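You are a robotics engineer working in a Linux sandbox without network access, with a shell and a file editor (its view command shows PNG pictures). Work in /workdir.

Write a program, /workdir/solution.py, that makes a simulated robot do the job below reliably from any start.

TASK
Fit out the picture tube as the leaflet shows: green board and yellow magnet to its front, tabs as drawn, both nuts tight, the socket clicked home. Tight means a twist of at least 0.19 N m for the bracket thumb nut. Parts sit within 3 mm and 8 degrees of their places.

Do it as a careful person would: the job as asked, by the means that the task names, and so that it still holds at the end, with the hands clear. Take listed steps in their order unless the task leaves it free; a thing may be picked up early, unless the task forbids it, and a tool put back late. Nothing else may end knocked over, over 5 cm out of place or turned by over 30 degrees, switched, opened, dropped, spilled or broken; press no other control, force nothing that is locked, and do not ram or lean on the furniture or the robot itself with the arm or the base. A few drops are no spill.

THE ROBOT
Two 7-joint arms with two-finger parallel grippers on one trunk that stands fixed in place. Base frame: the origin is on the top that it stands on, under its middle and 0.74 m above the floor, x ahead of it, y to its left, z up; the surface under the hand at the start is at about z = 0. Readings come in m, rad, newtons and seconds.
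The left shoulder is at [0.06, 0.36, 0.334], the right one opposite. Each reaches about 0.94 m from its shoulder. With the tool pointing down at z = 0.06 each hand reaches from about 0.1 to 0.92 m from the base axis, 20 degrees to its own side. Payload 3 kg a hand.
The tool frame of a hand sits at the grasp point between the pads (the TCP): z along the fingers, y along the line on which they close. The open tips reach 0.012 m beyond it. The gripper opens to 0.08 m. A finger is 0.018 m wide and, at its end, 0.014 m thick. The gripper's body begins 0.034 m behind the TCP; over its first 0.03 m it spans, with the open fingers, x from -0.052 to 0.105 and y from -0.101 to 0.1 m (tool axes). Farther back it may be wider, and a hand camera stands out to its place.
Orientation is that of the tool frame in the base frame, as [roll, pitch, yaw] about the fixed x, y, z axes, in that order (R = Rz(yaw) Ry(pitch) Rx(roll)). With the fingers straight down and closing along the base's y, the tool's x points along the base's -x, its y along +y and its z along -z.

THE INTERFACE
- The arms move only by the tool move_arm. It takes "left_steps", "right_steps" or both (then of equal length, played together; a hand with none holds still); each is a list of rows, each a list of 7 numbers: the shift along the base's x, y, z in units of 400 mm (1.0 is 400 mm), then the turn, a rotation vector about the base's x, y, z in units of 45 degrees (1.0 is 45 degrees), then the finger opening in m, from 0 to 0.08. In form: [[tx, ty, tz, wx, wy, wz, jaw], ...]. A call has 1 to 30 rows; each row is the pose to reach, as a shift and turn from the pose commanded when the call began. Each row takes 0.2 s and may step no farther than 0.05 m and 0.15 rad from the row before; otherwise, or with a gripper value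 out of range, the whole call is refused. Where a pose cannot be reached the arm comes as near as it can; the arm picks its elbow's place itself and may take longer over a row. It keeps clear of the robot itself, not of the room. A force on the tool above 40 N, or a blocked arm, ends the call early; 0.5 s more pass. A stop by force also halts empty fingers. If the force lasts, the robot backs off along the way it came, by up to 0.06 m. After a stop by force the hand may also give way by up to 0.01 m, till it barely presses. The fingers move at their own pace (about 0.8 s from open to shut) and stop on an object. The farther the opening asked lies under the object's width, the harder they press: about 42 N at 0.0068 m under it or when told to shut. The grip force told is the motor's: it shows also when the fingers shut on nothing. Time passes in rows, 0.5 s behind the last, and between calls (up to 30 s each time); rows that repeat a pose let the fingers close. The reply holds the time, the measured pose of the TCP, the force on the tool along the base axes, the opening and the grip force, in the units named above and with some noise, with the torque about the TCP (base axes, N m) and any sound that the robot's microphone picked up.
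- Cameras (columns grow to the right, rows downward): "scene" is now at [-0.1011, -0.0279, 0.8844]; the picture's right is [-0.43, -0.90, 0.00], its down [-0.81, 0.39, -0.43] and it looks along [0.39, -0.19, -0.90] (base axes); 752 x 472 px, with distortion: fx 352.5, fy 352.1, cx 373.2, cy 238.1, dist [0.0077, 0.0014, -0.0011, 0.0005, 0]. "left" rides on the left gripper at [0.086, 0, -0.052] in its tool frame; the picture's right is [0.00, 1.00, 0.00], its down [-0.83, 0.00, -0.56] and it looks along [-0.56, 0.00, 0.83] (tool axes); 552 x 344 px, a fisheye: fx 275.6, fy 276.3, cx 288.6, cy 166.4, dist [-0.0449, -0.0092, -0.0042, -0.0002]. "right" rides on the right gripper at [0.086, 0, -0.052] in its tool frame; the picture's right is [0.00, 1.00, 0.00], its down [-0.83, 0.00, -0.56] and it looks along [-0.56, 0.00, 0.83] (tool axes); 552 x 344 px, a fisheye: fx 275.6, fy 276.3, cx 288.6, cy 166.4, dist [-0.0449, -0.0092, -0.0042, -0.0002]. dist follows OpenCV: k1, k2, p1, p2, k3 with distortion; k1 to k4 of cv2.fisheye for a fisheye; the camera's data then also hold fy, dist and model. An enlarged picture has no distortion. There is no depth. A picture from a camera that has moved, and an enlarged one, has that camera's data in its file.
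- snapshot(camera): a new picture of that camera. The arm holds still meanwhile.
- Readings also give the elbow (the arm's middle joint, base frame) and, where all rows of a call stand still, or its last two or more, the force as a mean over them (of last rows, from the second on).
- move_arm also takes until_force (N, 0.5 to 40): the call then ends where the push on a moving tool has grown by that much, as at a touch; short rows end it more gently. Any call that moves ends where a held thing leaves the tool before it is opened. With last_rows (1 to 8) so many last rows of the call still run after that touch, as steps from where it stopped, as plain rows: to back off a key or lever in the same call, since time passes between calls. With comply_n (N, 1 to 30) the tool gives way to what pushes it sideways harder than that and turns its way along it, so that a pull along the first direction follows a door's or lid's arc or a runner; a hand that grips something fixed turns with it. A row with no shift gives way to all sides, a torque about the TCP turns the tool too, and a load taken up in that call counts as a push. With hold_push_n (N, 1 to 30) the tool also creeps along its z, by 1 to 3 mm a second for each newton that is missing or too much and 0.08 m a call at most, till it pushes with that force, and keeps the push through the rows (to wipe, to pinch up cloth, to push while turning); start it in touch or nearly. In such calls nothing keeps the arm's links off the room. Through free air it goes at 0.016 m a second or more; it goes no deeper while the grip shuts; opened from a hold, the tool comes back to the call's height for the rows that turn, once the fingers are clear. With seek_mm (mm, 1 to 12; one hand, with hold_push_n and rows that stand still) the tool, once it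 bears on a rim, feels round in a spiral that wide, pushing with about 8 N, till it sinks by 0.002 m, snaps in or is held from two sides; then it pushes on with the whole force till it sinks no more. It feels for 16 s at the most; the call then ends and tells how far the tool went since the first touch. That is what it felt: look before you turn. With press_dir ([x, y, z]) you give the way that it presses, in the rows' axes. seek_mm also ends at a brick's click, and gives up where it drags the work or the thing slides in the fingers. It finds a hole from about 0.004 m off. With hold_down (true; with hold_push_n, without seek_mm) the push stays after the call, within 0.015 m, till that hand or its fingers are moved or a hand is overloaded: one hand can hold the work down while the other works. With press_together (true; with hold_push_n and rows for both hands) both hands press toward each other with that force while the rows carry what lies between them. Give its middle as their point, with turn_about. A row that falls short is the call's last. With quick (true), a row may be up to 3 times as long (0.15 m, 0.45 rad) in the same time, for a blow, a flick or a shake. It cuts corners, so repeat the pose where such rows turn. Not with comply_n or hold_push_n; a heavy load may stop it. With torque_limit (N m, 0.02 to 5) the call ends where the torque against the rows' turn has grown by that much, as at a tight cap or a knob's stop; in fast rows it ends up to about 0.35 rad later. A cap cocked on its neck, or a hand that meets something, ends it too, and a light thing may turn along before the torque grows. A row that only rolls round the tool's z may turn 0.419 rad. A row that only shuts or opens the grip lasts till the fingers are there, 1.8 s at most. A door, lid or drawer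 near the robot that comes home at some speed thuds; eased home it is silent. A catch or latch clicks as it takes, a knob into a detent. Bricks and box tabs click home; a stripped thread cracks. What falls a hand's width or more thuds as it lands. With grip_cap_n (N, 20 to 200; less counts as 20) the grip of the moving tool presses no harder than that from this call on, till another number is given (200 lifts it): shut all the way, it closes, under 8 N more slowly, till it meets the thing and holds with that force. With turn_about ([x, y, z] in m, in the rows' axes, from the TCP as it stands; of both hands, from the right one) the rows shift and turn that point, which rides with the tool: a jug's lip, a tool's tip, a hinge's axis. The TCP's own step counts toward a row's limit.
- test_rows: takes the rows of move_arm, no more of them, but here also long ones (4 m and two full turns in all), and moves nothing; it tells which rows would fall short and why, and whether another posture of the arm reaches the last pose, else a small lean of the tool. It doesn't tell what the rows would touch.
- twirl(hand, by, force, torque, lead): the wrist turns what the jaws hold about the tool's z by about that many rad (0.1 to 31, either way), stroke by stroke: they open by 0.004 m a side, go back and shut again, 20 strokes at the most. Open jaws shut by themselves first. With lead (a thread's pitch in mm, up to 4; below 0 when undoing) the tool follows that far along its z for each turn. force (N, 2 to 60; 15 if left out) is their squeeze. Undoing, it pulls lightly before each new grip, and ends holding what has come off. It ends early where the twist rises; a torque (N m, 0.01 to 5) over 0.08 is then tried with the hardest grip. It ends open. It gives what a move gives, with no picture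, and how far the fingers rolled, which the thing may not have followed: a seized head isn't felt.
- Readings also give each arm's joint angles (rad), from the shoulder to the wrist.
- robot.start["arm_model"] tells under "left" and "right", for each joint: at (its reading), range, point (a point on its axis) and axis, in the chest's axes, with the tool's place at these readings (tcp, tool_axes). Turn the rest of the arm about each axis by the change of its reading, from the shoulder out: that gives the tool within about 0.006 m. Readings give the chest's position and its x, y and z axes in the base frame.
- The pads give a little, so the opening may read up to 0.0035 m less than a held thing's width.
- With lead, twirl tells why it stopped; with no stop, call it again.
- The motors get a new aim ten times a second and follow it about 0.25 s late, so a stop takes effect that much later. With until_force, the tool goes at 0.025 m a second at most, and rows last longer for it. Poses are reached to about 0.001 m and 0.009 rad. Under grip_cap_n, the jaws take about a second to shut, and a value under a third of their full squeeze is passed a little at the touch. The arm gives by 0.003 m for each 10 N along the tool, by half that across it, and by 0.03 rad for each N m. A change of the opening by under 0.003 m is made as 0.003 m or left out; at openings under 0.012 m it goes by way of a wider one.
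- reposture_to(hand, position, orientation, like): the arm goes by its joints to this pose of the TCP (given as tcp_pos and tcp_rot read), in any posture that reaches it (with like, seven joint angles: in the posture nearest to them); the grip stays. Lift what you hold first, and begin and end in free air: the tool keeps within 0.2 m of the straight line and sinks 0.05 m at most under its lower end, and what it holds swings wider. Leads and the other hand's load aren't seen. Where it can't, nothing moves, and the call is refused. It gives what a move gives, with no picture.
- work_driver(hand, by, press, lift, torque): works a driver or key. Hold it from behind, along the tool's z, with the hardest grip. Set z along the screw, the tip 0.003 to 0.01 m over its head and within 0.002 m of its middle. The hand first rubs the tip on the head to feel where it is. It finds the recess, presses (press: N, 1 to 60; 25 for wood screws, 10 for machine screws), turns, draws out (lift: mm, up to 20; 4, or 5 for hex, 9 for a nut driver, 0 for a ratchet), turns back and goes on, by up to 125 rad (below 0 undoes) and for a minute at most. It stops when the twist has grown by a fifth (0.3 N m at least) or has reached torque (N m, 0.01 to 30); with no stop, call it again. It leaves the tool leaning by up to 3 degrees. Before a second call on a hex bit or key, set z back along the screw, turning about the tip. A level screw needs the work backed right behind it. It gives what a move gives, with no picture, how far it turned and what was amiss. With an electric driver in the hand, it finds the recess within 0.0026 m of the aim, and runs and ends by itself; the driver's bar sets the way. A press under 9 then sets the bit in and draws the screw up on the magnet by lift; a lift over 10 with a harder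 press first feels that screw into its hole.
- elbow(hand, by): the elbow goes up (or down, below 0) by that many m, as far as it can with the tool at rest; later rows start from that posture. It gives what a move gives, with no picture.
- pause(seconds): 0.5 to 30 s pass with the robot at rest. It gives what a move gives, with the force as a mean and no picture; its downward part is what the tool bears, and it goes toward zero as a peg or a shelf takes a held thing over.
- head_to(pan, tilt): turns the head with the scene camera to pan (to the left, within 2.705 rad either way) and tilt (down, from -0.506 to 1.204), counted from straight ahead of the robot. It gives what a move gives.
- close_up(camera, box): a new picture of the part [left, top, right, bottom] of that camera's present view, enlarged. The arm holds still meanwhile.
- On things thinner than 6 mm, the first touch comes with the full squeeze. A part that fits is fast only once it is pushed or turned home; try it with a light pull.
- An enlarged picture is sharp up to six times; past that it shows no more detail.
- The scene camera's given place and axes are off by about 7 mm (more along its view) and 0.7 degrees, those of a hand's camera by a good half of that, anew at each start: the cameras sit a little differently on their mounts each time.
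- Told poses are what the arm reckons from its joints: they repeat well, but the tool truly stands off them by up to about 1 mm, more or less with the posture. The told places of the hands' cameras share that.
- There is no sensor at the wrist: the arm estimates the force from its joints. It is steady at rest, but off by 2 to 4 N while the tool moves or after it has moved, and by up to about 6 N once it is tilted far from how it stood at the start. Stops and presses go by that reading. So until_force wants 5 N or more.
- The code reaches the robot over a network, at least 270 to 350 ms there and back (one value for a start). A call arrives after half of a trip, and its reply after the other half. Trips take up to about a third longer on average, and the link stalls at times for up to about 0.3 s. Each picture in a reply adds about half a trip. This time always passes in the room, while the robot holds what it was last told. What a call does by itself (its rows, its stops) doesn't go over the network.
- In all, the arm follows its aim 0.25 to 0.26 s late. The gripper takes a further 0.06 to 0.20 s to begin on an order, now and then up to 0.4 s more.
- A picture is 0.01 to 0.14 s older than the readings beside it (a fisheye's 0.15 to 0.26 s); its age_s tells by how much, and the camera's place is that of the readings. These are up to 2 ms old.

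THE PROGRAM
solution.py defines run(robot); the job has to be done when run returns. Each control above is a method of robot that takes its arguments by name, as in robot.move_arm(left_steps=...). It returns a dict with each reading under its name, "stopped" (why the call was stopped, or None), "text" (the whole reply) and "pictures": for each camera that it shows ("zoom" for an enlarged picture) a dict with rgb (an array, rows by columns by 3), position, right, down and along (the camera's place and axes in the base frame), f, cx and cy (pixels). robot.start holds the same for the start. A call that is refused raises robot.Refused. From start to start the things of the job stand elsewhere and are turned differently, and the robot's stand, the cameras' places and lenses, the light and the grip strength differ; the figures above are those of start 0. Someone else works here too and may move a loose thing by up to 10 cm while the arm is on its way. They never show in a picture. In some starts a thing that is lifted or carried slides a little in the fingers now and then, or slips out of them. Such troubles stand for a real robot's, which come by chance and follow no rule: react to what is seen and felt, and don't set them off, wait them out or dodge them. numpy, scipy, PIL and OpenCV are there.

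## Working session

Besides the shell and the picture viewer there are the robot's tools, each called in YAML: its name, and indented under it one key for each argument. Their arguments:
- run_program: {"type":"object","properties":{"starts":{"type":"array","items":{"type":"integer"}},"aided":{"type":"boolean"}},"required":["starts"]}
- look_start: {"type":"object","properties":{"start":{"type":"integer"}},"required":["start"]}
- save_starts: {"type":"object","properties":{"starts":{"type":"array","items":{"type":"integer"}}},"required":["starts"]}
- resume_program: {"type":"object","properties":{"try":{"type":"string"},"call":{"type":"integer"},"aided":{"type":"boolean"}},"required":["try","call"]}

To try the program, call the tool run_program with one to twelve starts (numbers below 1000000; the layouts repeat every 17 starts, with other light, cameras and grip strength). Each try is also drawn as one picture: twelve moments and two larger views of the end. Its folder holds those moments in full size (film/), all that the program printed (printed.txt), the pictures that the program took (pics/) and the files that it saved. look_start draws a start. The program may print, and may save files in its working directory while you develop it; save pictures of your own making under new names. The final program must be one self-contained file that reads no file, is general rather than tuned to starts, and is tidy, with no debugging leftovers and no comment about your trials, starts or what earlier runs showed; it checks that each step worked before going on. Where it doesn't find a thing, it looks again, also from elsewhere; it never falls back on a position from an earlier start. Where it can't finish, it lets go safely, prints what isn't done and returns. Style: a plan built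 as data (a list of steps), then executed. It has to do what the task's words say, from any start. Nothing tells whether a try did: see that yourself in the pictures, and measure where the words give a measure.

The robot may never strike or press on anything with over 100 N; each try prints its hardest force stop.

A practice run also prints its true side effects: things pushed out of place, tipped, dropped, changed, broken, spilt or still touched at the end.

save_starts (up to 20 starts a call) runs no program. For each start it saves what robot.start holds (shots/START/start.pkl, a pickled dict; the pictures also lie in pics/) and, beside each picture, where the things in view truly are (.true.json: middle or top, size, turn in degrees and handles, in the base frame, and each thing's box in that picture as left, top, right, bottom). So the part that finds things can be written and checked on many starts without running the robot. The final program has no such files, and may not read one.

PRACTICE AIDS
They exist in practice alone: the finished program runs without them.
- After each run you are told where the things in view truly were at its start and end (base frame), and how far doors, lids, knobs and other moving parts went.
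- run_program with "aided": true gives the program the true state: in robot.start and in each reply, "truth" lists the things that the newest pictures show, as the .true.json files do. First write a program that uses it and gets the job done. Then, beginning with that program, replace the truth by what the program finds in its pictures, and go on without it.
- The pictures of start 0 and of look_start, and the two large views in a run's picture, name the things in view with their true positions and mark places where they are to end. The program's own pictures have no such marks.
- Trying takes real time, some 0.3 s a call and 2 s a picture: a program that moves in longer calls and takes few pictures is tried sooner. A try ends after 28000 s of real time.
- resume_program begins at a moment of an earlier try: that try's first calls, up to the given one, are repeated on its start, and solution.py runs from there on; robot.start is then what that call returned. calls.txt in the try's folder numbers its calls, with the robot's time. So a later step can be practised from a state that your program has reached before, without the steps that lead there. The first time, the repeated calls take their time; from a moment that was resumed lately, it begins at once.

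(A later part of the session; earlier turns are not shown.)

```bash
cd /workdir; ls; ls src dev; wc -l src/*.py; cat src/i_job.py
```

```text
dev
pics
runs
shots
solution.py
src
start0
dev:
aik.py
am.py
base0.py
c1.py
cal.pkl
common.py
e1.py
e2.py
e3.py
f1.py
f2.py
f3.py
first4.py
g1.py
g2.py
g3.py
g4.py
g5.py
hard.py
hard2.py
hard3.py
hi.sh
k1.py
k2.py
kin.py
l1.py
lg.sh
log.py
mk.sh
mkres.py
mont.py
n1.py
noses.pkl
p1.py
p2.py
p3.py
p4.py
p5.py
probe_rows.pkl
proto.py
r1.py
r2.py
r3.py
r4.py
rect.py
res.py
sh.sh
shapes.py
sim.py
stock.py
stock_17.pkl
stock_18.pkl
stock_19.pkl
stock_20.pkl
stock_21.pkl
stock_22.pkl
stock_23.pkl
stock_24.pkl
stock_25.pkl
stock_26.pkl
stock_27.pkl
stock_28.pkl
stock_29.pkl
stock_30.pkl
stock_33.pkl
t1.py
t10.py
t11.py
t12.py
t13.py
t2.py
t3.py
t4.py
t5.py
t6.py
t7.py
t8.py
t9.py
tl.py
trace.py
v1.py
v10.py
v11.py
v12.py
v12b.py
v13.py
v14.py
v15.py
v16.py
v17.py
v2.py
v3.py
v4.py
v5.py
v6.py
v7.py
v8.py
v9.py
vis.py
vm.py
w1.py
w10.py
w11.py
w12.py
w13.py
w14.py
w15.py
w16.py
w17.py
w2.py
w3.py
w4.py
w5.py
w6.py
w7.py
w8.py
w9.py
x1.py
x2.py
x3.py
x4.py
x5.py

src:
a_head.py
b_kin.py
c_arm.py
d_parts.py
e_view.py
f_scene.py
g_plan.py
h_eye.py
i_job.py
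y_plan.py
    80 src/a_head.py
   307 src/b_kin.py
   178 src/c_arm.py
   208 src/d_parts.py
   193 src/e_view.py
   185 src/f_scene.py
   283 src/g_plan.py
    30 src/h_eye.py
   602 src/i_job.py
    42 src/y_plan.py
  2108 total

# ---------------------------------------------------------------- the job

WALL = Block((1.24, -.3), 0, (.5, 1.5), 1.5)
UNSEEN = Block((.64, -.3), 0, (.5, 1.5), Relief.CEILING)    # where things may stand, before the bench is known
LEFT_REST = np.array([.40, .38, .40])
SURVEY_HEIGHT = .35
LOOKOUTS = [(.30, -.70, 180, 38), (.36, -.58, 180, 15), (.30, -.45, 180, 38), (.36, -.33, 180, 15),
            (.30, -.20, 180, 38), (.36, -.08, 180, 15), (.30, .05, 180, 38)]        # x, y, the camera's side, lean
OVERLOOKS = [(.56, -.10, 0, 0), (.56, -.35, 0, 0), (.56, -.60, 0, 0), (.22, -.94, 180, 30)]     # to see behind things
TILE = (158, 0, 418, 260)                                   # the part of the picture that the fingers leave free
LIKELY, SEEN, SURE = 0.35, 0.47, 0.55                       # the share of edges that tells a part: fitted, close, afar
KIT = .48                                                   # the tube's own parts lie within this distance of it
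STROKE, SPIN_HEIGHT, TURNING_JAW = 1.56, .135, .034
WRENCH_STROKE, WRENCH_HEIGHT = 0.7, .129
TIGHT = 0.28                                                # N m as read: the task's 0.19, and the wrist's own drag
BEAR_DOWN = 15                                              # N


def happens(outcomes, times):
    """Whether so many of the outcomes are true; no more of them are drawn than that takes."""
    return len(list(islice(filter(None, outcomes), times))) == times


class Job:
    """What is known of the bench, and the things that the robot can do on it."""

    def __init__(self, robot):
        self.robot, self.arm = robot, Arm(robot)
        self.eye, self.grips = Eye(self.arm), Grips(self.arm)
        self.bench = self.tube = None
        self.relief = self.clutter = None                   # what stands on the bench, and what did at first
        self.tiles, self.wholes, self.rounds = [], [], 0    # the last pictures of the bench
        self.things, self.strangers = None, []              # the loose parts, and things that only look like them
        self.rest = None                                    # the pose of the bracket on its rest
        self.fitted = []                                    # the seats that have their part
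        self.held = self.tool = None                        # the part in the hand, and the tool's pose in its frame
        self.lost = {}                                      # where the hand was when it lost a part
        self.searched = []                                  # the seats whose part had to be looked for

    # ------------------------------------------------------------ getting to know the bench

    def clear_left_hand(self):
        """Lift both hands over everything on the bench, and take the left one out of the way."""
        start = np.array(self.robot.start["left_tcp_pos"])
        way = [start, np.maximum(start, (-1, -1, LEFT_REST[2])), LEFT_REST]
        rows = [p for a, b in zip(way, way[1:]) for p in np.linspace(a, b, int(np.linalg.norm(b - a) / .045) + 2)[1:]]
        reply = self.robot.move_arm(left_steps=[[*map(float, (p - start) / 0.4), 0, 0, 0, 0.08] for p in rows])
        if np.linalg.norm(reply["left_tcp_pos"] - LEFT_REST) > .05:
            raise Failed("the left hand didn't get there")
        if self.arm.T[2, 3] < SURVEY_HEIGHT - .02:
            self.arm.glide(at_height(self.arm.T, SURVEY_HEIGHT))

    def furnish(self, without=None):
        """Tell the arm what stands in the room."""
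        room = [WALL, UNSEEN]
        if self.relief:
            room = [WALL, self.relief, *rest_obstacles(self.rest), *tube_obstacles(self.tube)]
            room += [o for s in self.fitted if s is not without for o in s.part.obstacles(s.pose(self.tube))]
            room += [o for t in self.things or [] if t is not without for o in t.part.obstacles(t.T)]
        self.arm.space.furnish(room)

    def look_round(self):
        """Take pictures of the whole bench from above, each time from somewhat other places."""
        aside, turn = [(0, 0), (.05, 12), (-.05, -12)][self.rounds % 3]
        self.rounds, self.tiles, self.wholes = self.rounds + 1, [], []
        self.furnish()
        if self.arm.jaw < .08:
            self.arm.set_jaw(.08)
        for k, (x, y, side, lean) in enumerate(LOOKOUTS + OVERLOOKS):
            try:
                self.arm.reach([tool_pose((x, y + aside, SURVEY_HEIGHT), (side + turn) * DEG, lean * DEG)])
            except NoWay:
                continue
            self.wholes.append(self.eye.whole())
            if k < len(LOOKOUTS):
                self.tiles.append(self.eye.cut(TILE))
        if not self.tiles:
            raise NoWay("the arm can't look at the bench")
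        self.bench = bench_chroma(self.tiles)

    def footprint(self):
        """Where the robot itself stands on the bench."""
        foot = self.arm.kin.shoulder[:2]
        return [Pillar(foot - (x, 0), .095, .01) for x in (.005, .04, .08)] + [Pillar((0, 0), .05, .01)]

    def map_bench(self):
        """Work out what stands on the bench, besides the robot, the tube and its parts."""
        self.relief = Relief(self.wholes + self.tiles, self.bench)
        self.relief.leave_out(self.footprint(), .012)
        self.relief.leave_out(tube_obstacles(self.tube) + rest_obstacles(self.rest), .015)
        self.relief.leave_out([o for t in self.things or [] for o in t.part.obstacles(t.T)], .015)
        self.furnish()

    def locate_tube(self):
        self.look_round()
        self.tube = find_tube(self.tiles, self.bench)
        if self.tube is None:
            raise Failed("the tube wasn't seen")
        self.map_bench()

    def calibrate(self):
        """Find how the camera sits on the hand, from pictures of the tube from three sides."""
        cap, views = apply(self.tube, UP * CAP_TOP), []
        toward = azimuth_of(self.arm.kin.shoulder - cap) + self.arm.space.random.uniform(-5, 5) * DEG
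        self.eye.mount = np.eye(4)
        for side, lean, distance in [(-60, 35, .15), (0, 45, .12), (60, 35, .15)]:
            self.arm.reach([self.eye.tool_to_see(cap, toward + side * DEG, lean * DEG, distance)])
            views.append(self.eye.zoom(np.vstack([apply(self.tube, STAND[:, 0]), cap]), .02))
        slack = (.01, .01, 0, 0, 0, .05) + 3 * (.004,) + 3 * (.006,)
        T, _ = fit_edges(views, STAND, self.tube, slack, .008)
        pins = [find_pins(view, T, .005) for view in views]
        if any(p is None for p in pins):
            raise Failed("the tube's pins weren't seen")
        marks = [(UP * PIN_TOP, view.project(p)) for view, p in zip(views, pins)]
        for view in views:
            view.T = view.told
        T, share = fit_edges(views, STAND, T, slack, .008, marks)
        if share < 0.4:
            raise Failed("the pictures of the tube don't agree")
        self.tube, self.eye.mount = T, np.linalg.inv(views[0].told) @ views[0].T
        for view in self.tiles + self.wholes:
            view.T = view.told @ self.eye.mount

    def take_stock(self):
        """Find the parts that are still to be fitted, in the last pictures of the bench or else in new ones."""
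        if not self.tiles:
            self.look_round()
            T = find_tube(self.tiles, self.bench)
            if T is not None and not np.allclose(T[:2, [0, 3]], self.tube[:2, [0, 3]], atol=(.04, .005)):
                self.tube = T
        wanted = [seat.part for seat in SEATS if seat not in self.fitted]
        taken, self.things = tube_obstacles(self.tube)[:1] + self.footprint(), []
        found = [(score, part, T) for part in dict.fromkeys(wanted)
                 for score, T in find_parts(self.tiles, self.bench, part)]
        for score, part, T in sorted(found, key=lambda f: -f[0]):
            place = T[:3, 3] * (1, 1, 0)
            others = taken + [o for p, o in self.strangers if p is part]
            if (part in wanted and score > SURE and np.linalg.norm(place - self.tube[:3, 3]) < KIT
                    and nearest(others, place[None, None])[0] > 0):
                wanted.remove(part)
                self.things.append(Thing(part, T))
                taken += part.obstacles(T)
                if T[2, 3] > 0 and self.rest is None:
                    self.rest = T
        self.map_bench()
        self.tiles = []
        return wanted

    def locate_parts(self):
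        missing, self.clutter = self.take_stock(), self.relief
        if missing and self.rounds < 3:
            raise Failed("not seen: " + ", ".join(part.name for part in missing))

    # ------------------------------------------------------------ measuring

    def gauge_tube(self):
        """Measure the tube anew from where the hand is: its turn by the stand, its place by the pins."""
        view = self.eye.zoom(apply(self.tube, STAND[:, 0]), .015)
        T, share = fit_edges([view], STAND, self.tube, (.004, .004, .001, 0, 0, .03), .005)
        T = T if share > 0.15 else self.tube
        pins = find_pins(self.eye.zoom(apply(T, CAP[:, 0] + UP * CAP_TOP), .012), T, .008)
        if pins is None:
            self.things = None
            raise Failed("the tube's pins weren't seen")
        self.tube = level(pins * (1, 1, 0), azimuth_of(T[:3, 0]))

    def visit_tube(self):
        """Go over the tube and measure it anew."""
        if self.things is None:
            self.take_stock()
        self.furnish()
        for _ in self.viewpoints(apply(self.tube, UP * CAP_TOP), .15):
            return self.gauge_tube()
        raise NoWay("the arm can't look at the tube")

    def gauge_hold(self):
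        """Measure how the part sits in the hand."""
        part, T = self.held, self.arm.T @ np.linalg.inv(self.tool)
        view = self.eye.zoom(apply(T, part.outline()), .012)
        firm, loose = (.002, .002, .001, .005, .005), (.002, .002, .004, .1, .1)
        best, share = fit_part(view, self.bench, part, [T], loose if part is BRACKET else firm, 2 * MM)
        starts = [T, best]
        if share < 0.6:
            starts += [turned_like(part, S, T) for drop in (0, .004, .008)
                       for _, S in sightings(view, self.bench, part, T[:3, 3] - UP * drop, .012, 2)]
            pivot, most = apply(T, np.array([self.tool[0, 3], 0, part.height / 2])), 50 if part is BRACKET else 20
            starts += [turned(T, self.arm.T[:3, 1] * tilt * DEG, pivot) for tilt in range(-most, most + 1, 10)]
        other, more = fit_part(view, self.bench, part, starts, loose, 2 * MM)
        if more > share + (0.03 if best[2, 3] - other[2, 3] > .0025 else 0.17):    # it tends to slide down
            best, share = other, more
        if share < 0.4:
            raise Failed(f"the {part.name} doesn't sit in the hand as it should")
        self.note_hold(part, best)

    def note_hold(self, part, T):
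        """Note that the hand holds a part, which now has the pose T."""
        self.held, self.tool = part, np.linalg.inv(T) @ self.arm.T
        self.arm.load = apply(np.linalg.inv(self.tool), part.outline())

    def holds(self):
        return -.005 < self.arm.width - 2 * self.held.radius < .002 and self.arm.squeeze > 1

    def check_hold(self):
        if not self.holds():
            raise Failed(f"the {self.held.name} isn't in the hand")

    # ------------------------------------------------------------ moving parts

    def viewpoints(self, point, distance, leans=(35,)):
        """Take the camera to one side of a point after another, as far as the arm gets there."""
        toward = azimuth_of(self.arm.kin.shoulder - point)
        for lean, side in product(leans, (0, 55, -55, 110, -110, 180)):
            try:
                self.arm.reach([self.eye.tool_to_see(point, toward + side * DEG, lean * DEG, distance)])
            except NoWay:
                continue
            yield True

    def look_at(self, thing):
        """A part's pose, from a close look at where it was: from here, and if need be from elsewhere."""
        part, share, T = thing.part, 0, None
        for _ in chain([None], islice(self.viewpoints(thing.T[:3, 3], .22), 2)):
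            view = self.eye.zoom(apply(thing.T, part.outline()), .016)
            share, T = max([(share, T)] + sightings(view, self.bench, part, thing.T[:3, 3], .014), key=lambda s: s[0])
            if share > SEEN:
                return T
        self.things = None
        if share > 0.25:
            self.strangers.append((part, Pillar(T[:3, 3], .004, 1)))
        raise Failed(f"the {part.name} isn't where it was")

    def approach(self, thing, tool, jaw, onward=None):
        """Bring the open hand over the pose `tool`, and measure the part from close by; gives its pose."""
        arm, way = self.arm, way_down(tool)
        self.furnish(without=thing)
        arm.set_jaw(jaw)
        arm.reach(way, onward)
        T = self.look_at(thing)
        if not np.allclose(arm.T, way[0], atol=.03):
            arm.reach(way, onward)
        return at_height(T, thing.T[2, 3])

    def drag(self, thing, choice):
        """Press a fingertip on a part, draw it along the bench, and see that it came along."""
        arm, shift = self.arm, (choice.goal - choice.start)[:3, 3]
        T = self.approach(thing, shifted(choice.start, shift / 3), .08)
        tool = shifted(choice.start, (T - thing.T)[:3, 3])
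        for way in (shift / 3, STILL):
            arm.glide(shifted(tool, way + UP * .007))
        arm.lower(shifted(tool, -UP * .004), step=MM, until_force=22)
        arm.nudge(shift, step=.004)
        arm.nudge(UP * HOVER / 2)
        thing.T = shifted(T, 0.9 * shift)
        thing.T = at_height(self.look_at(thing), T[2, 3])

    def pick(self, thing, choice):
        """Look at a part from close by, take it and lift it."""
< truncated lines 413-468 >
...f.tool))
            tool = off_bench(T @ self.tool, part.opening())
            ease = self.grips.room_for(part, T) * self.grips.at_bench(tool, part.opening())
            places.append((min(ease, DOUBTFUL) * 20 if spot[2, 3] else ease, tool))
        return max(places, key=lambda place: place[0])[1] @ np.linalg.inv(self.tool)

    def lay_down(self, T=None):
        """Set the held part down, at T or else wherever there is room; gives it as a thing that lies there."""
        arm, part = self.arm, self.held
        self.furnish()
        T = self.place_to_lay() if T is None else T
        tool = T @ self.tool
        arm.reach([shifted(tool, UP * max(HOVER, 1.5 * part.size())), *way_down(tool)])    # a long part may hang down
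        self.check_hold()
        arm.glide(shifted(tool, UP * HOVER / 2), until_force=15)
        arm.lower(shifted(tool, UP * MM / 2), until_force=8)
        self.release()
        arm.nudge(UP * HOVER)
        thing = Thing(part, part.settled(T))
        if self.things is not None:
            self.things.append(thing)
        return thing

    def examine(self, part, spot):
        """How a part that has fallen lies near a spot, by pictures from three sides: its pose, or None."""
        self.furnish()
        sides = islice(self.viewpoints(spot, .18 + part.size(), leans=(8, 55, 30)), 3)
        views = [self.eye.zoom(spot[None], 2.5 * part.size()) for _ in sides]
        return find_fallen(views, self.bench, part, spot) if len(views) > 1 else None

    def lay_anew(self, thing):
        """Take a part however it lies and lay it down as well as it goes; gives it, or None if it can't be taken."""
        self.furnish(without=thing)
        choice = self.grips.way_to_right(thing.part, thing.T)
        if not choice.score:
            return None
        self.arm.set_jaw(thing.part.opening())
        self.arm.reach(way_down(choice.start))
        self.grasp(thing, choice.start)
        return self.lay_down()

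    def set_upright(self, thing):
        """Lay a part that leans or has tipped over down anew, till it lies as it should."""
        part = thing.part
        for _ in range(5):
            laid = None if part.lies_well(thing.T) else self.lay_anew(thing)
            if laid is None:
                break
            thing, T = laid, self.examine(part, laid.T[:3, 3] * (1, 1, 0))
            thing.T = thing.T if T is None else T
        thing.T = part.settled(thing.T)
        thing.T = part.settled(self.look_at(thing))

    def lost_over_tube(self, part):
        return part in self.lost and np.linalg.norm((self.lost[part] - self.tube[:3, 3])[:2]) < .12

    def recover(self, part):
        """Look closely at whatever may be a part that has fallen, and see that it lies as it should."""
        seen, near = [t for t in self.things if t.part is part], self.lost.get(part, self.tube[:3, 3])
        spots = [t.T[:3, 3] * (1, 1, 0) for t in seen]
        if self.lost_over_tube(part):
            spots.append(apply(self.tube, UP * (CAP_TOP if part is SOCKET else CAP_TOP - .016)))
        spots += sorted(self.relief.news(self.clutter), key=lambda spot: np.linalg.norm(spot - near))[:5]
        wanted, found = sum(seat.part is part for seat in SEATS if seat not in self.fitted), []
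        for spot in spots:
            if len(found) < wanted and all(np.linalg.norm(t.T[:3, 3] - spot) > 2 * part.size() for t in found):
                T = self.examine(part, spot)
                if T is not None:
                    found.append(Thing(part, T))
                    self.relief.leave_out(part.obstacles(T), .012)
        if found:
            self.things = [t for t in self.things if t not in seen] + found
        for thing in found:
            self.set_upright(thing)

    def search(self, seat):
        """Look round for a seat's part; where it was lost or is hard to find, also on the tube and from close by."""
        part, missing = seat.part, self.take_stock()
        self.searched.append(seat)
        if part is not SOCKET and self.lost_over_tube(part) and self.sits(seat, range(1, 4), least=0.42):
            self.lost.pop(part)                             # it has slid down to its seat
            self.fitted.append(seat)
        elif part in missing or part in self.lost or self.searched.count(seat) > 1:
            self.recover(part)

    def ways(self, seat, thing):
        """The best way to fit a part as it lies and, where that is hard, the best way to move it first."""
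        self.furnish(without=thing)
        fits = self.grips.for_tube(seat, self.tube, thing.T[2, 3])
        direct = self.grips.direct(thing.part, thing.T, fits)
        if not fits or direct.score > min(.05, 0.5 * fits[0].score):
            return direct, Choice()
        return direct, self.grips.by_way_of(thing.part, thing.T, fits, self.places_for(thing))

    def fetch(self, seat):
        """Take a part in a grip that can fit it, if need be after moving it to a better place; gives its goal."""
        part, moved = seat.part, False
        for thing in [t for t in self.things if t.part is part is BRACKET and t.T[2, 3] == 0 and self.rest is not None]:
            self.lay_anew(thing)                            # on the bench, too little of its end gets between the pads
        for _ in range(5):
            ways = [(*self.ways(seat, thing), thing) for thing in self.things if thing.part is part]
            if not ways:
                raise Failed(f"the {part.name} wasn't seen")
            direct, detour, thing = max(ways, key=lambda way: max(way[0].score, 0.3 * way[1].score))
            self.furnish(without=thing)
            ease = max(direct.score, detour.score)
            drag = self.grips.way_to_drag(part, thing.T) if ease < DOUBTFUL else Choice()
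            if drag.score > 0.5 * ease:
                self.drag(thing, drag)
            elif direct.score > (0 if moved else 0.6 * detour.score):
                self.pick(thing, direct)
                return direct.goal
            elif detour.score:
                self.pick(thing, detour)
                self.lay_down(detour.goal)
                moved = True
            else:
                break
        self.things = None
        raise NoWay(f"the arm can't take the {part.name}")

    # ------------------------------------------------------------ fitting

    def underside(self):
        return (self.arm.T @ np.linalg.inv(self.tool))[2, 3]

    def thread(self, seat, goal, miss):
        """Measure the held part against the tube and lower it to its seat; tells whether it got there."""
        arm, part = self.arm, self.held
        self.gauge_hold()
        self.gauge_tube()
        shift = miss[0] * heading(azimuth_of(arm.T[:3, 0])) + miss[1] * arm.T[:3, 1]
        goal = shifted(turned_like(part, seat.pose(self.tube), goal), shift)
        self.furnish()
        if not self.grips.score(self.grips.way_in(seat, goal, self.tool, self.tube), 2 * part.radius + .008):
            raise NoWay(f"the {part.name} can't be fitted as it sits in the hand")
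        low = THREAD_START if part is NUT else lowest(seat, self.tool)
        arm.glide(at_height(goal, CARRY + .002) @ self.tool)
        for height in (*seat.gates, low - (0 if low > seat.height and part is not NUT else .004)):
            arm.lower(at_height(goal, height) @ self.tool, until_force=8)
            self.check_hold()
            if arm.stopped:
                break
        return self.underside() < low + (.005 if part is NUT else .003)

    def click_home(self):
        """Press the socket till it clicks, and try it with a light pull."""
        for push in (12, 20, 28):
            self.arm.lower(shifted(self.arm.T, -UP * .016), step=MM, until_force=push)
            self.arm.glide(shifted(self.arm.T, UP * .009), step=MM, until_force=7)
            if self.arm.stopped and self.underside() < SEATS[-1].height + .003:
                return self.arm.lower(shifted(self.arm.T, -UP * .008), step=MM, until_force=8)
        raise Failed("the socket didn't click home")

    def fit(self, seat):
        """Fetch a part, put it on the tube, and see that it sits as it should."""
        arm, part = self.arm, seat.part
        if seat not in self.fitted and not any(t.part is part for t in self.things or []):
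            self.search(seat)
        if seat not in self.fitted:
            goal = self.fetch(seat)
            self.furnish()
            arm.reach(self.grips.way_in(seat, goal, self.tool, self.tube))
            for miss in [(0, 0), (0, 0), (.7, 0), (-.7, 0), (0, .7), (0, -.7)]:
                self.check_hold()
                if self.thread(seat, goal, np.array(miss) * MM):
                    break
                arm.nudge(UP * (CARRY + .002 - self.underside()))
                arm.glide(beside(part, goal, self.tool, self.tube) @ self.tool)
            else:
                raise Failed(f"the {part.name} doesn't go on")
            if part is SOCKET:
                self.click_home()
            rise = CARRY + .01 - self.underside()
            self.release()
            self.fitted.append(seat)
            arm.nudge(UP * rise)
        if not self.sits(seat):
            raise Failed(f"the {part.name} doesn't sit as it should")

    def sight(self, part, poses, least=LIKELY):
        """Where a picture shows a part on the tube, near one of `poses`: its pose, or None."""
        view = self.eye.zoom(apply(poses[0], part.outline()), .012)
        T, share = fit_part(view, self.bench, part, poses, (.001, .001, .003, 0, 0), 2 * MM)
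        return T if share > least else None

    def sits(self, seat, looks=range(7), least=LIKELY):
        """Whether a part sits where it belongs, as seen from where the hand is and if need be from elsewhere."""
        height = THREAD_START if seat.part is NUT else seat.height
        self.furnish()
        others = self.viewpoints(at_height(seat.pose(self.tube), height)[:3, 3], .22, leans=(8, 55, 30))
        for elsewhere in islice(chain([False], others), looks.start, looks.stop):
            if elsewhere:
                with suppress(Failed):                      # the part may hide the pins
                    self.gauge_tube()
            goal = at_height(seat.pose(self.tube), height)
            T = self.sight(seat.part, [goal], least)
            if T is not None and abs(T[2, 3] - height) < .003 and abs(turn_between(goal, T)[2]) < 6 * DEG:
                return True
        return False

    def sight_nut(self, seat):
        """Where the nut between the open fingers is."""
        nut = self.sight(NUT, [level((*T[:2, 3], z)) for T in (seat.pose(self.tube), self.arm.T)
                               for z in np.linspace(seat.height, THREAD_START, 5)])
        if nut is None:
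            raise Failed("the nut isn't on its stud")
        return nut[:3, 3]

    def tighten(self, seat):
        """Come to a nut from the side, run it down and pull it tight."""
        self.visit_tube()
        arm, centre = self.arm, at_height(seat.pose(self.tube), SPIN_HEIGHT)[:3, 3]
        outward = azimuth_of(centre - self.tube[:3, 3])
        way = [tool_pose(centre + heading(outward) * d, outward) for d in (.05, .025, 0)]
        self.furnish(without=seat)
        arm.set_jaw(NUT.opening())
        arm.reach(way + [tool_pose(centre, outward + t * STROKE) for t in (.25, .5, .25, 0, -.25, -.5)])
        try:
            arm.glide(way[-1], step=.01, until_force=8)
            if arm.stopped:
                raise Bumped("the hand met something beside the nut")
            arm.glide(tool_pose((*self.sight_nut(seat)[:2], SPIN_HEIGHT), outward + STROKE / 2))
            arm.set_jaw(TURNING_JAW)
            seated = (self.spin_nut(seat) < seat.height + .0012 for _ in range(16))
            if not happens(seated, times=3):
                raise Failed("the nut doesn't come down")
            if not happens((self.wrench_nut(outward, rows=4, torque_limit=TIGHT) for _ in range(16)), times=2):
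                raise Failed("the nut doesn't get tight")
            for _ in range(3):                              # a stop by torque may turn the nut back a little
                self.wrench_nut(outward, rows=12)
        finally:
            arm.set_jaw(NUT.opening())
            arm.glide(tool_pose((*arm.T[:2, 3], SPIN_HEIGHT), outward))
            arm.glide(way[0], step=.015)

    def take_nut(self):
        """Shut the fingers on the nut; gives the shift that eases the push from the side, as the tube stands loose."""
        shift = self.arm.yield_for(0)
        if abs(self.arm.width - 2 * NUT.radius) > .004:
            raise Failed("the nut isn't between the fingers")
        return shift

    def spin_nut(self, seat):
        """Turn the nut by three strokes, and see how high it then is."""
        arm, start = self.arm, azimuth_of(self.arm.T[:3, 0])

        def roll(shift, begin, end, jaw):
            return [(shift, -UP * (begin + (end - begin) * t), jaw) for t in (0, .25, .5, .75, 1, 1)]

        arm.play(roll(self.take_nut(), 0, STROKE, 0))
        shift = UP * (SPIN_HEIGHT - arm.T[2, 3]) - arm.yield_for(TURNING_JAW)
        back = wrap(azimuth_of(arm.T[:3, 0]) - start)
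        again = roll(shift, back, back + STROKE, 0) + roll(shift, back + STROKE, back, TURNING_JAW)
        arm.play(roll(shift, 0, back, TURNING_JAW) + 2 * again)
        return self.sight_nut(seat)[2]

    def wrench_nut(self, outward, rows, **options):
        """Take the nut low and turn it by a short stroke; tells whether the twist stopped that.

        The hand bears down meanwhile, so that the pads carry more twist before they slip.
        """
        arm, start = self.arm, tool_pose((*self.arm.T[:2, 3], WRENCH_HEIGHT), outward + WRENCH_STROKE / 2)
        arm.glide(start)
        shift = self.take_nut()
        turns = np.r_[np.zeros(5), np.linspace(0, WRENCH_STROKE, rows + 1), WRENCH_STROKE]
        arm.play([(shift, -UP * turn, 0) for turn in turns], hold_push_n=BEAR_DOWN, **options)
        resisted = "torque" in (arm.stopped or "")
        unbend = UP * np.clip(arm.force[2], 0, BEAR_DOWN) * SPRING[2]
        arm.play([(unbend, STILL, jaw) for jaw in (0, TURNING_JAW, TURNING_JAW)])
        return resisted

    # ------------------------------------------------------------ after trouble, and at the end

    def back_off(self):
        """Get the hand empty and clear of everything."""
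        arm = self.arm
        if self.held and not self.holds():
            self.lost.setdefault(self.held, arm.T[:3, 3])
            self.things = None
            self.release()
        near_tube = self.tube is not None and np.linalg.norm(arm.T[:2, 3] - self.tube[:2, 3]) < .1
        arm.nudge(UP * max((CARRY + .035 if near_tube else HOVER + .02) - arm.T[2, 3], .02), until_force=15)
        if self.held:
            self.lay_down()

    def withdraw(self):
        self.furnish()
        self.arm.reach([tool_pose((*self.arm.T[:2, 3], SURVEY_HEIGHT), azimuth_of(self.arm.T[:3, 0]), 30 * DEG)])
```

```bash
cd /workdir; sed -n 222,290p src/i_job.py; cat src/y_plan.py; cat dev/mk.sh; cat dev/trace.py
```

```text
        part, share, T = thing.part, 0, None
        for _ in chain([None], islice(self.viewpoints(thing.T[:3, 3], .22), 2)):
            view = self.eye.zoom(apply(thing.T, part.outline()), .016)
            share, T = max([(share, T)] + sightings(view, self.bench, part, thing.T[:3, 3], .014), key=lambda s: s[0])
            if share > SEEN:
                return T
        self.things = None
        if share > 0.25:
            self.strangers.append((part, Pillar(T[:3, 3], .004, 1)))
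        raise Failed(f"the {part.name} isn't where it was")

    def approach(self, thing, tool, jaw, onward=None):
        """Bring the open hand over the pose `tool`, and measure the part from close by; gives its pose."""
        arm, way = self.arm, way_down(tool)
        self.furnish(without=thing)
        arm.set_jaw(jaw)
        arm.reach(way, onward)
        T = self.look_at(thing)
        if not np.allclose(arm.T, way[0], atol=.03):
            arm.reach(way, onward)
        return at_height(T, thing.T[2, 3])

    def drag(self, thing, choice):
        """Press a fingertip on a part, draw it along the bench, and see that it came along."""
        arm, shift = self.arm, (choice.goal - choice.start)[:3, 3]
        T = self.approach(thing, shifted(choice.start, shift / 3), .08)
        tool = shifted(choice.start, (T - thing.T)[:3, 3])
        for way in (shift / 3, STILL):
            arm.glide(shifted(tool, way + UP * .007))
        arm.lower(shifted(tool, -UP * .004), step=MM, until_force=22)
        arm.nudge(shift, step=.004)
        arm.nudge(UP * HOVER / 2)
        thing.T = shifted(T, 0.9 * shift)
        thing.T = at_height(self.look_at(thing), T[2, 3])

    def pick(self, thing, choice):
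        """Look at a part from close by, take it and lift it."""
        part, tool = thing.part, choice.grip.tool_on(thing.part)
        onward = at_height(choice.goal, CARRY if choice.goal[2, 3] > REST_TOP else HOVER) @ tool
        T = self.approach(thing, choice.start @ tool, choice.grip.opening(part), onward)
        thing.T = T = turned_like(part, T, choice.start)
        if np.linalg.norm(turn_between(T, choice.start)) > 15 * DEG or not self.grips.take(part, T, choice.grip):
            raise Failed(f"the {part.name} lies otherwise than it seemed")
        self.grasp(thing, T @ tool)

    def grasp(self, thing, tool):
        """Come down to the pose `tool`, take a part and lift it."""
        arm, part, T = self.arm, thing.part, thing.T
        arm.glide(shifted(tool, UP * (part.height + .012)), until_force=15)
        arm.lower(tool, until_force=10)
        if np.linalg.norm((arm.T - tool)[:3, 3]) > .0035:
            self.things = None
            self.grips.shunned.append(tool)
            raise Bumped(f"the hand met something beside the {part.name}")
        arm.shut(part.squeezes)
        self.note_hold(part, shifted(T, arm.T[:3, 1] * (arm.T[:3, 1] @ (arm.T - T)[:3, 3])))
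        self.things = [t for t in self.things if t is not thing]
        self.check_hold()
        arm.nudge(UP * HOVER)
        self.check_hold()
        self.lost.pop(part, None)

    def release(self):
        self.arm.set_jaw(self.held.opening())
        self.held = self.arm.load = None

    def free_spots(self, count=3):
        """Places on the bench with much room round them, where the arm works easily."""
        grid = plane(np.array([.3, -.3, 0]), .4, .02).reshape(-1, 3)

# ---------------------------------------------------------------- the plan

TAB = 47.5 * DEG                    # from the tube's front to each centring ring's tab, as the leaflet draws them
NUTS = [Seat(NUT, .113, post=post, gates=(STUD_TOP + .004,)) for post in (1, -1)]
SEATS = [Seat(CUSHION, .068), Seat(YOKE, .076), Seat(BRACKET, .108, 90 * DEG, gates=(.168, STUD_TOP + .004)), *NUTS,
         Seat(RED, .113, -TAB), Seat(BLUE, .121, TAB), Seat(MAGNET, .129), Seat(TRAP, .143),
         Seat(SOCKET, .164, gates=(PIN_TOP + .003,))]

PLAN = [("take the left hand out of the way", Job.clear_left_hand),
        ("find the tube", Job.locate_tube),
        ("calibrate the hand's camera", Job.calibrate),
        ("find the parts", Job.locate_parts),
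        *[(f"fit the {seat}", Job.fit, seat) for seat in SEATS[:5]],
        *[(f"tighten the {seat}", Job.tighten, seat) for seat in NUTS],
        *[(f"fit the {seat}", Job.fit, seat) for seat in SEATS[5:]],
        ("take the hand clear", Job.withdraw)]
ATTEMPTS = 8


def attempt(job, name, action, *arguments):
    """Do one step; after trouble, get clear and try again. Tells whether it worked."""
    for tried in range(ATTEMPTS):
        try:
            if tried:
                job.back_off()
            action(job, *arguments)
            return True
        except Exception as trouble:                        # a failed check, a refused call or a useless picture
            print(f"{name}: {trouble}")
    return False


def run(robot):
    job = Job(robot)
    for k, step in enumerate(PLAN):
        if not attempt(job, *step):
            attempt(job, "let go", Job.back_off)
            attempt(job, *PLAN[-1])
            print("Not done: " + "; ".join(name for name, *_ in PLAN[k:]))
            return
    print("The picture tube is fitted out.")
#!/bin/bash
# mk.sh extra files... -> solution.py
cd /workdir; cat src/[a-y]_*.py "$@" > solution.py; python3 -c "import ast;ast.parse(open('/workdir/solution.py').read())"

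# ---------------------------------------------------------------- development trace
import sys, traceback, functools
META=[]; JOB=[]
def _tr(name,near=None):
    L=JOB[0].robot; c=[t for k,t in L.truth.items() if t['name']==name]
    if near is not None: c.sort(key=lambda t:np.linalg.norm(np.subtract(t['centre'],near)))
    return c[0] if c else None
def _fmt(T): return '(%.1f %.1f %.1f) az %.1f tilt %.1f'%(*(T[:3,3]*1000),azimuth_of(T[:3,0])/DEG,np.arccos(min(1,T[2,2]))/DEG)
def _short(a):
    if isinstance(a,Part): return a.name
    if isinstance(a,list): return '[%d]'%len(a)
    if isinstance(a,Seat): return a.part.name+str(a.post or '')
    if isinstance(a,Thing): return a.part.name+_fmt(a.T)
    if isinstance(a,Choice) and a.grip: return 'score %.3f side %.0f lean %.0f slide %.3f'%(a.score,a.grip.side/DEG,a.grip.lean/DEG,a.grip.slide)
    if isinstance(a,np.ndarray): return _fmt(a) if a.shape==(4,4) else str(a)
    return str(a)[:60]
def _wrap(name):
    f=getattr(Job,name)
    def g(s,*a,**k):
        log(name,*map(_short,a)); t=time.process_time()
        r=f(s,*a,**k)
        if name in('gauge_tube','calibrate','locate_tube'):
            tr=_tr('picture tube'); log('  -> tube',_fmt(s.tube),'truth',tr and (tr['centre'],tr['yaw']))
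        if name=='gauge_hold':
            T=s.arm.T@np.linalg.inv(s.tool); tr=_tr(s.held.name,T[:3,3]); log('  -> held',_fmt(T),'truth',tr and (tr['centre'],tr['yaw'],tr['tilt']))
        if name=='sight':
            tr=_tr(a[0].name,a[1][0][:3,3]); log('  -> seen',r is not None and _fmt(r),'truth',tr and (tr['centre'],tr['yaw'],tr['tilt']))
        if name=='take_stock':
            for th in s.things:
                tr=_tr(th.part.name,th.T[:3,3]); log('  ->',_short(th),'truth',tr and (tr['centre'],tr['yaw']))
            pickle.dump(dict(things=[(t.part.name,t.T) for t in s.things],rests=[(r[:2,3],azimuth_of(r[:3,0])) for r in [s.rest] if r is not None],heights=s.relief.heights,tube=s.tube,mount=s.eye.mount,truth=s.robot.truth),open('stock%d.pkl'%s.rounds,'wb'))
        if name in('take_stock','fetch','locate_tube'): log('  cpu %.0f s'%(time.process_time()-t))
        return r
    setattr(Job,name,g)
for _n in [n for n,f in vars(Job).items() if callable(f) and n not in('__init__','viewpoints','furnish','underside','check_hold','holds','take_nut','note_hold','lost_over_tube') and not isinstance(f,staticmethod)]: _wrap(_n)
PLAN=[(n,getattr(Job,f.__name__),*a) for n,f,*a in PLAN]
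_fit=fit_edges
def fit_edges(*a,**k):
    r=_fit(*a,**k); who=sys._getframe(1).f_code.co_name
    if who not in('sightings','find_tube'): log('     fit',who,'share %.2f'%r[1],_fmt(r[0]))
    return r
_sight=sightings
def sightings(view,bench,part,centre,reach,keep=4):
    r=_sight(view,bench,part,centre,reach,keep)
    if reach<.1: log('     sightings',part.name,['%.2f %s'%(s,_fmt(T)) for s,T in r[:2]])
    return r
for _n in('whole','cut'):
    def _mk(f):
        def g(s,*a):
            v=f(s,*a); J=JOB[0]; fr=sys._getframe(1)
            while fr.f_code.co_name in('zoom','g','<listcomp>'): fr=fr.f_back
            META.append(dict(n=J.robot.n+1,who=fr.f_code.co_name,T=J.arm.T,tool=J.tool,held=J.held and J.held.name,tube=J.tube,mount=s.mount,bench=J.bench,width=J.arm.width,fitted=len(J.fitted),truth=dict(J.robot.truth)))
            return v
        return g
    setattr(Eye,_n,_mk(getattr(Eye,_n)))
_print=print
def print(*a): log('PRINT',*a); _print(*a)
_init=Job.__init__
def _new(s,robot): JOB.append(s); _init(s,robot)
Job.__init__=_new
_attempt=attempt
def attempt(job,name,*a):
    k=[i for i,s in enumerate(PLAN) if s[0]==name and tuple(s[1:])==a]
    if k and job.relief:
        pickle.dump(dict(things=[(t.part.name,t.T) for t in job.things or []],rests=[(r[:2,3],azimuth_of(r[:3,0])) for r in [job.rest] if r is not None],heights=job.relief.heights.astype(np.float16),tube=job.tube,mount=job.eye.mount,bench=job.bench,fitted=len(job.fitted),jaw=job.arm.jaw,call=job.robot.n,truth=job.robot.truth),open('state_%d.pkl'%k[0],'wb'))
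        log('STEP',k[0],name,'call',job.robot.n)
    return _attempt(job,name,*a)
_run=run
def run(robot):
    try: _run(Logged(robot))
    except Exception: _print(traceback.format_exc()[-900:]); log(traceback.format_exc())
    pickle.dump(META,open('meta.pkl','wb'))
```

```bash
cd /workdir; cat src/c_arm.py; cat src/h_eye.py; sed -n 1,80p src/a_head.py
```

```text
# ---------------------------------------------------------------- driving the arm

SPRING = np.array([.1, .1, .3]) * MM                        # how far the upright hand is bent aside by each newton
EASY, DOUBTFUL = 0.12, 0.04                                 # scores of moves with all the room needed, and hardly any
OVER_BENCH = .10                                            # a part is carried no farther back than this


def steps_of(rows):
    """Rows of (shift, turn, opening), in the robot's units."""
    return [[*map(float, np.r_[np.array(shift) / 0.4, np.array(turn) / (np.pi / 4), jaw])] for shift, turn, jaw in rows]


class Arm:
    """The right arm: its last readings, straight moves, and free moves by its joints."""

    def __init__(self, robot):
        self.robot = robot
        self.kin = Kinematics(robot.start, "right")
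        self.space = Space(self.kin)
        self.jaw, self.load = 0.08, None
        self.note(robot.start)

    def note(self, reply):
        self.T = pose(reply["right_tcp_pos"], Rotation.from_euler("xyz", reply["right_tcp_rot"]).as_rotvec())
        self.joints = np.array(reply["right_joint angles"])
        self.width, self.squeeze = reply["right_width"], reply["right_gripper_force"]
        self.force = np.array(reply.get("right_mean force", reply["right_contact_force"]))
        self.stopped = reply["stopped"]
        return reply

    def play(self, rows, **options):
        """Run rows of (shift, turn, opening), given from the present pose."""
        self.jaw = rows[-1][2]
        return self.note(self.robot.move_arm(right_steps=steps_of(rows), **options))

    def allows(self, T, jaw):
        """Whether the robot lets the hand come to the pose T; it is asked only where that is close to its body."""
        if self.space.hand_gaps(T[None], hand_points(jaw))[1][0] > SELF_GAP + .008:
            return True
        rows = [((T - self.T)[:3, 3], turn_between(self.T, T), jaw)]
        return "no clear posture" not in self.robot.test_rows(right_steps=steps_of(rows))["text"]

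    def glide(self, goal, step=0.03, **options):
        """Move the tool in a straight line to the pose `goal`."""
        shift, turn = goal[:3, 3] - self.T[:3, 3], turn_between(self.T, goal)
        n = int(np.clip(np.ceil(max(np.linalg.norm(shift) / step, np.linalg.norm(turn) / 0.12)), 1, 30))
        return self.play([(shift * t, turn * t, self.jaw) for t in np.arange(1, n + 1) / n], **options)

    def lower(self, goal, step=.003, **options):
        """Move the tool straight down to the pose `goal`, making good any offset sideways in the first row."""
        shift, turn = goal[:3, 3] - self.T[:3, 3], turn_between(self.T, goal)
        n = int(np.clip(np.ceil(abs(shift[2]) / step), 1, 30))
        return self.play([(shift * (1, 1, t), turn, self.jaw) for t in np.arange(1, n + 1) / n], **options)

    def nudge(self, shift, **options):
        return self.glide(shifted(self.T, shift), **options)

    def set_jaw(self, opening, **options):
        return self.play([(STILL, STILL, opening)] * 2, **options)

    def yield_for(self, opening):
        """Set the fingers, and tell the shift that would undo the change in the push from the side."""
        before = self.force
        self.play([(STILL, STILL, opening)] * 3)
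        return (self.force - before) * SPRING * (1, 1, 0)

    def shut(self, openings):
        """Shut the fingers on a part, to the first of `openings` at which they come to a steady hold."""
        for k, opening in enumerate(openings):
            if k:
                self.set_jaw(self.width + .008)
            self.play([(STILL, STILL, opening)] * (4 if opening else 2))
            if not self.stopped and self.squeeze > 2.5:
                return

    def hop(self, joints, splits=4):
        """One move by the joints. Where it is refused, as close to the body, it is made in halves or by rows."""
        T = self.kin.tool(joints)
        try:
            self.note(self.robot.reposture_to(hand="right", position=T[:3, 3].tolist(), like=joints.tolist(),
                                              orientation=Rotation.from_matrix(T[:3, :3]).as_euler("xyz").tolist()))
        except self.robot.Refused:
            if abs(self.joints - joints).max() < 0.25:
                self.glide(T, step=.015)
                if self.stopped or np.allclose(self.T, T, atol=.02):
                    return
            if not splits or abs(self.joints - joints).max() < 0.25:
                raise
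            self.hop((self.joints + joints) / 2, splits - 1)
            if not self.stopped:
                self.hop(joints, splits - 1)

    def hops(self, a, b):
        """Cut a straight joint move into hops on which the tool keeps near a straight line."""
        way = self.kin.frames(np.linspace(a, b, 9))[:, 7, :3, 3]
        bow = np.linalg.norm(way - np.linspace(way[0], way[-1], 9), axis=1).max()
        if bow < 0.08 and min(way[0, 2], way[-1, 2]) - way[:, 2].min() < 0.02 and abs(b - a)[:6].max() < 1.7:
            return [b]
        return self.hops(a, (a + b) / 2) + self.hops((a + b) / 2, b)

    def travel(self, goal):
        """Go to the posture `goal` through free air; after a touch, go back and give that way up."""
        hand, back = hand_points(max(self.jaw, self.width), self.load), -1 if self.load is None else OVER_BENCH
        demands = [(back, .035, 250), (back, .018, 300), (back, .008, 700), (-1, .008, 900)]
        for _ in range(5):
            path = next(filter(None, (self.space.path(self.joints, goal, hand, *demand) for demand in demands)), None)
            if path is None:
                break
            try:
                for q in [q for a, b in zip(path, path[1:]) for q in self.hops(a, b)]:
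                    before = self.joints
                    self.hop(q)
                    if self.stopped:
                        why = self.stopped
                        self.hop(before)
                        raise Bumped(why)
                    if abs(self.joints - q).max() > 0.3:
                        break
                else:
                    return
            except self.robot.Refused:
                continue
        raise NoWay("no free way for the arm")

    def ratings(self, poses, hand, least=0.0):
        """For each of `poses`, its postures and two scores for each; nothing if the hand alone scores under `least`.

        The first score is the least room left to the joints' ends and the robot, the second that to the things around.
        """
        room, own, _ = self.space.hand_gaps(np.array(poses), hand)
        own = np.interp(own.min() - SELF_GAP, (-.06, -.004, .002, .022), (-0.62, 0, 0.025, 0.25))     # doubtful near 0
        limit, layers = min(0.2, (room.min() - .001) * 25, own), []
        for T in poses:
            q = self.kin.postures(T) if limit > least else []
            if not len(q):
                return []
            room, own = self.space.arm_gaps(q)
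            inner = np.minimum((own - SELF_GAP) * 11, self.kin.margin(q))
            layers.append((q, inner, np.minimum((room - .006) * 7, limit)))
        return layers

    def course(self, poses, hand, near=None, keep=3):
        """The easiest postures at the first of `poses` from which the others follow smoothly: [(score, joints)].

        On the way the arm shifts its elbow for the sake of its joints and the robot, but not for the things around.
        """
        layers = self.ratings(poses, hand)
        if not layers:
            return []
        q, inner, outer = layers[-1]
        for before, own, room in layers[-2::-1]:
            close, next_one = abs(before[:, None] - q).max(-1) < 0.5, joint_distance(before[:, None], q).argmin(1)
            inner = np.minimum(own, np.where(close, inner, -1).max(1))
            q, outer = before, np.minimum(room, outer[next_one])
        score = np.minimum(inner, outer)
        q, score = q[score > 0], score[score > 0]
        score = score + 0.1 * self.kin.margin(q)
        if near is not None:
            score = np.minimum(score, (EASY + score) / 2) - 0.02 * joint_distance(q, near)
        found = []
        for k in np.argsort(-score):
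            if len(found) < keep and all(joint_distance(q[k], other) > 1 for _, other in found):
                found.append((score[k], q[k]))
        return found

    def reach(self, poses, onward=None):
        """Go to the first of `poses`, in a posture from which the others follow and that suits the pose `onward`."""
        hand = hand_points(max(self.jaw, self.width))
        nears = [] if onward is None else self.course([onward], hand)
        found = [(score + min(more, EASY), joints) for more, near in nears or [(0, self.joints)]
                 for score, joints in self.course(poses, hand, near)]
        for _, joints in sorted(found, key=lambda f: -f[0])[:4]:
            try:
                return self.travel(joints)
            except NoWay:
                continue
        raise NoWay("the arm can't get there")

# ---------------------------------------------------------------- the hand's camera

class Eye:
    """The right hand's camera."""

    def __init__(self, arm):
        self.arm, self.mount = arm, np.eye(4)
        self.lens = View(arm.robot.start["pictures"]["right"])
        self.on_tool = np.linalg.inv(arm.T) @ self.lens.told

    def whole(self):
        return View(self.arm.robot.snapshot(camera="right")["pictures"]["right"], self.mount)

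    def cut(self, box):
        reply = self.arm.robot.close_up(camera="right", box=[float(side) for side in box])
        return View(reply["pictures"]["zoom"], self.mount)

    def zoom(self, points, margin):
        """An enlarged picture of some points, with a margin round them."""
        self.lens.T = self.arm.T @ self.on_tool @ self.mount
        pixels, size = self.lens.project(points), np.array(self.lens.rgb.shape[1::-1])
        half = np.clip(np.ptp(pixels, axis=0).max() / 2 + margin * self.lens.scale(points.mean(0)), 40, size[1] / 2 - 1)
        middle = np.clip((pixels.min(0) + pixels.max(0)) / 2, half + .5, size - half - .5)
        return self.cut([*middle - half, *middle + half])

    def tool_to_see(self, point, azimuth, lean, distance):
        """The tool's pose at which the camera looks at a point from a distance."""
        T = tool_pose((0, 0, 0), azimuth, lean)
        return shifted(T, point - apply(T @ self.on_tool, UP * distance))
"""Fit out the picture tube as its leaflet shows, working with the right arm and its hand camera.

Lengths are in metres and angles in radians, in the robot's base frame. The job is the list PLAN at the end.
"""
from contextlib import suppress
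from dataclasses import dataclass, replace
from functools import partial
from itertools import chain, islice, product

import cv2
import numpy as np
from scipy import ndimage
from scipy.spatial.transform import Rotation

MM = 0.001
DEG = np.pi / 180
UP, STILL = np.array([0.0, 0.0, 1.0]), np.zeros(3)


class Failed(Exception):
    """A step did not work."""


class NoWay(Failed):
    """The arm has no free way to a pose."""


class Bumped(Failed):
    """The arm met something."""


def wrap(angle, period=2 * np.pi):
    return (angle + period / 2) % period - period / 2


def heading(azimuth):
    return np.array([np.cos(azimuth), np.sin(azimuth), 0.0])


def azimuth_of(vector):
    return np.arctan2(vector[1], vector[0])


def pose(position=(0, 0, 0), turn=(0, 0, 0)):
    """A 4x4 pose from a position and a rotation vector."""
    T = np.eye(4)
    T[:3, :3] = Rotation.from_rotvec(turn).as_matrix()
    T[:3, 3] = position
    return T


def level(position, azimuth=0.0):
    return pose(position, (0, 0, azimuth))


def shifted(T, shift):
    return pose(shift) @ T


def turned(T, turn, about):
    return pose(about, turn) @ pose(-about) @ T


def apply(T, points):
    return points @ T[:3, :3].T + T[:3, 3]


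def turn_between(A, B):
    """The rotation vector, in base axes, that takes the axes of A to those of B."""
    return Rotation.from_matrix(B[:3, :3] @ A[:3, :3].T).as_rotvec()


def tool_pose(position, azimuth, lean=0.0):
    """Fingers down with the camera toward `azimuth`; `lean` tips the wrist away from the camera."""
    T = pose(position)
    T[:3, 0] = heading(azimuth) * np.cos(lean) + UP * np.sin(lean)
    T[:3, 2] = heading(azimuth) * np.sin(lean) - UP * np.cos(lean)
    T[:3, 1] = np.cross(T[:3, 2], T[:3, 0])
    return T
```

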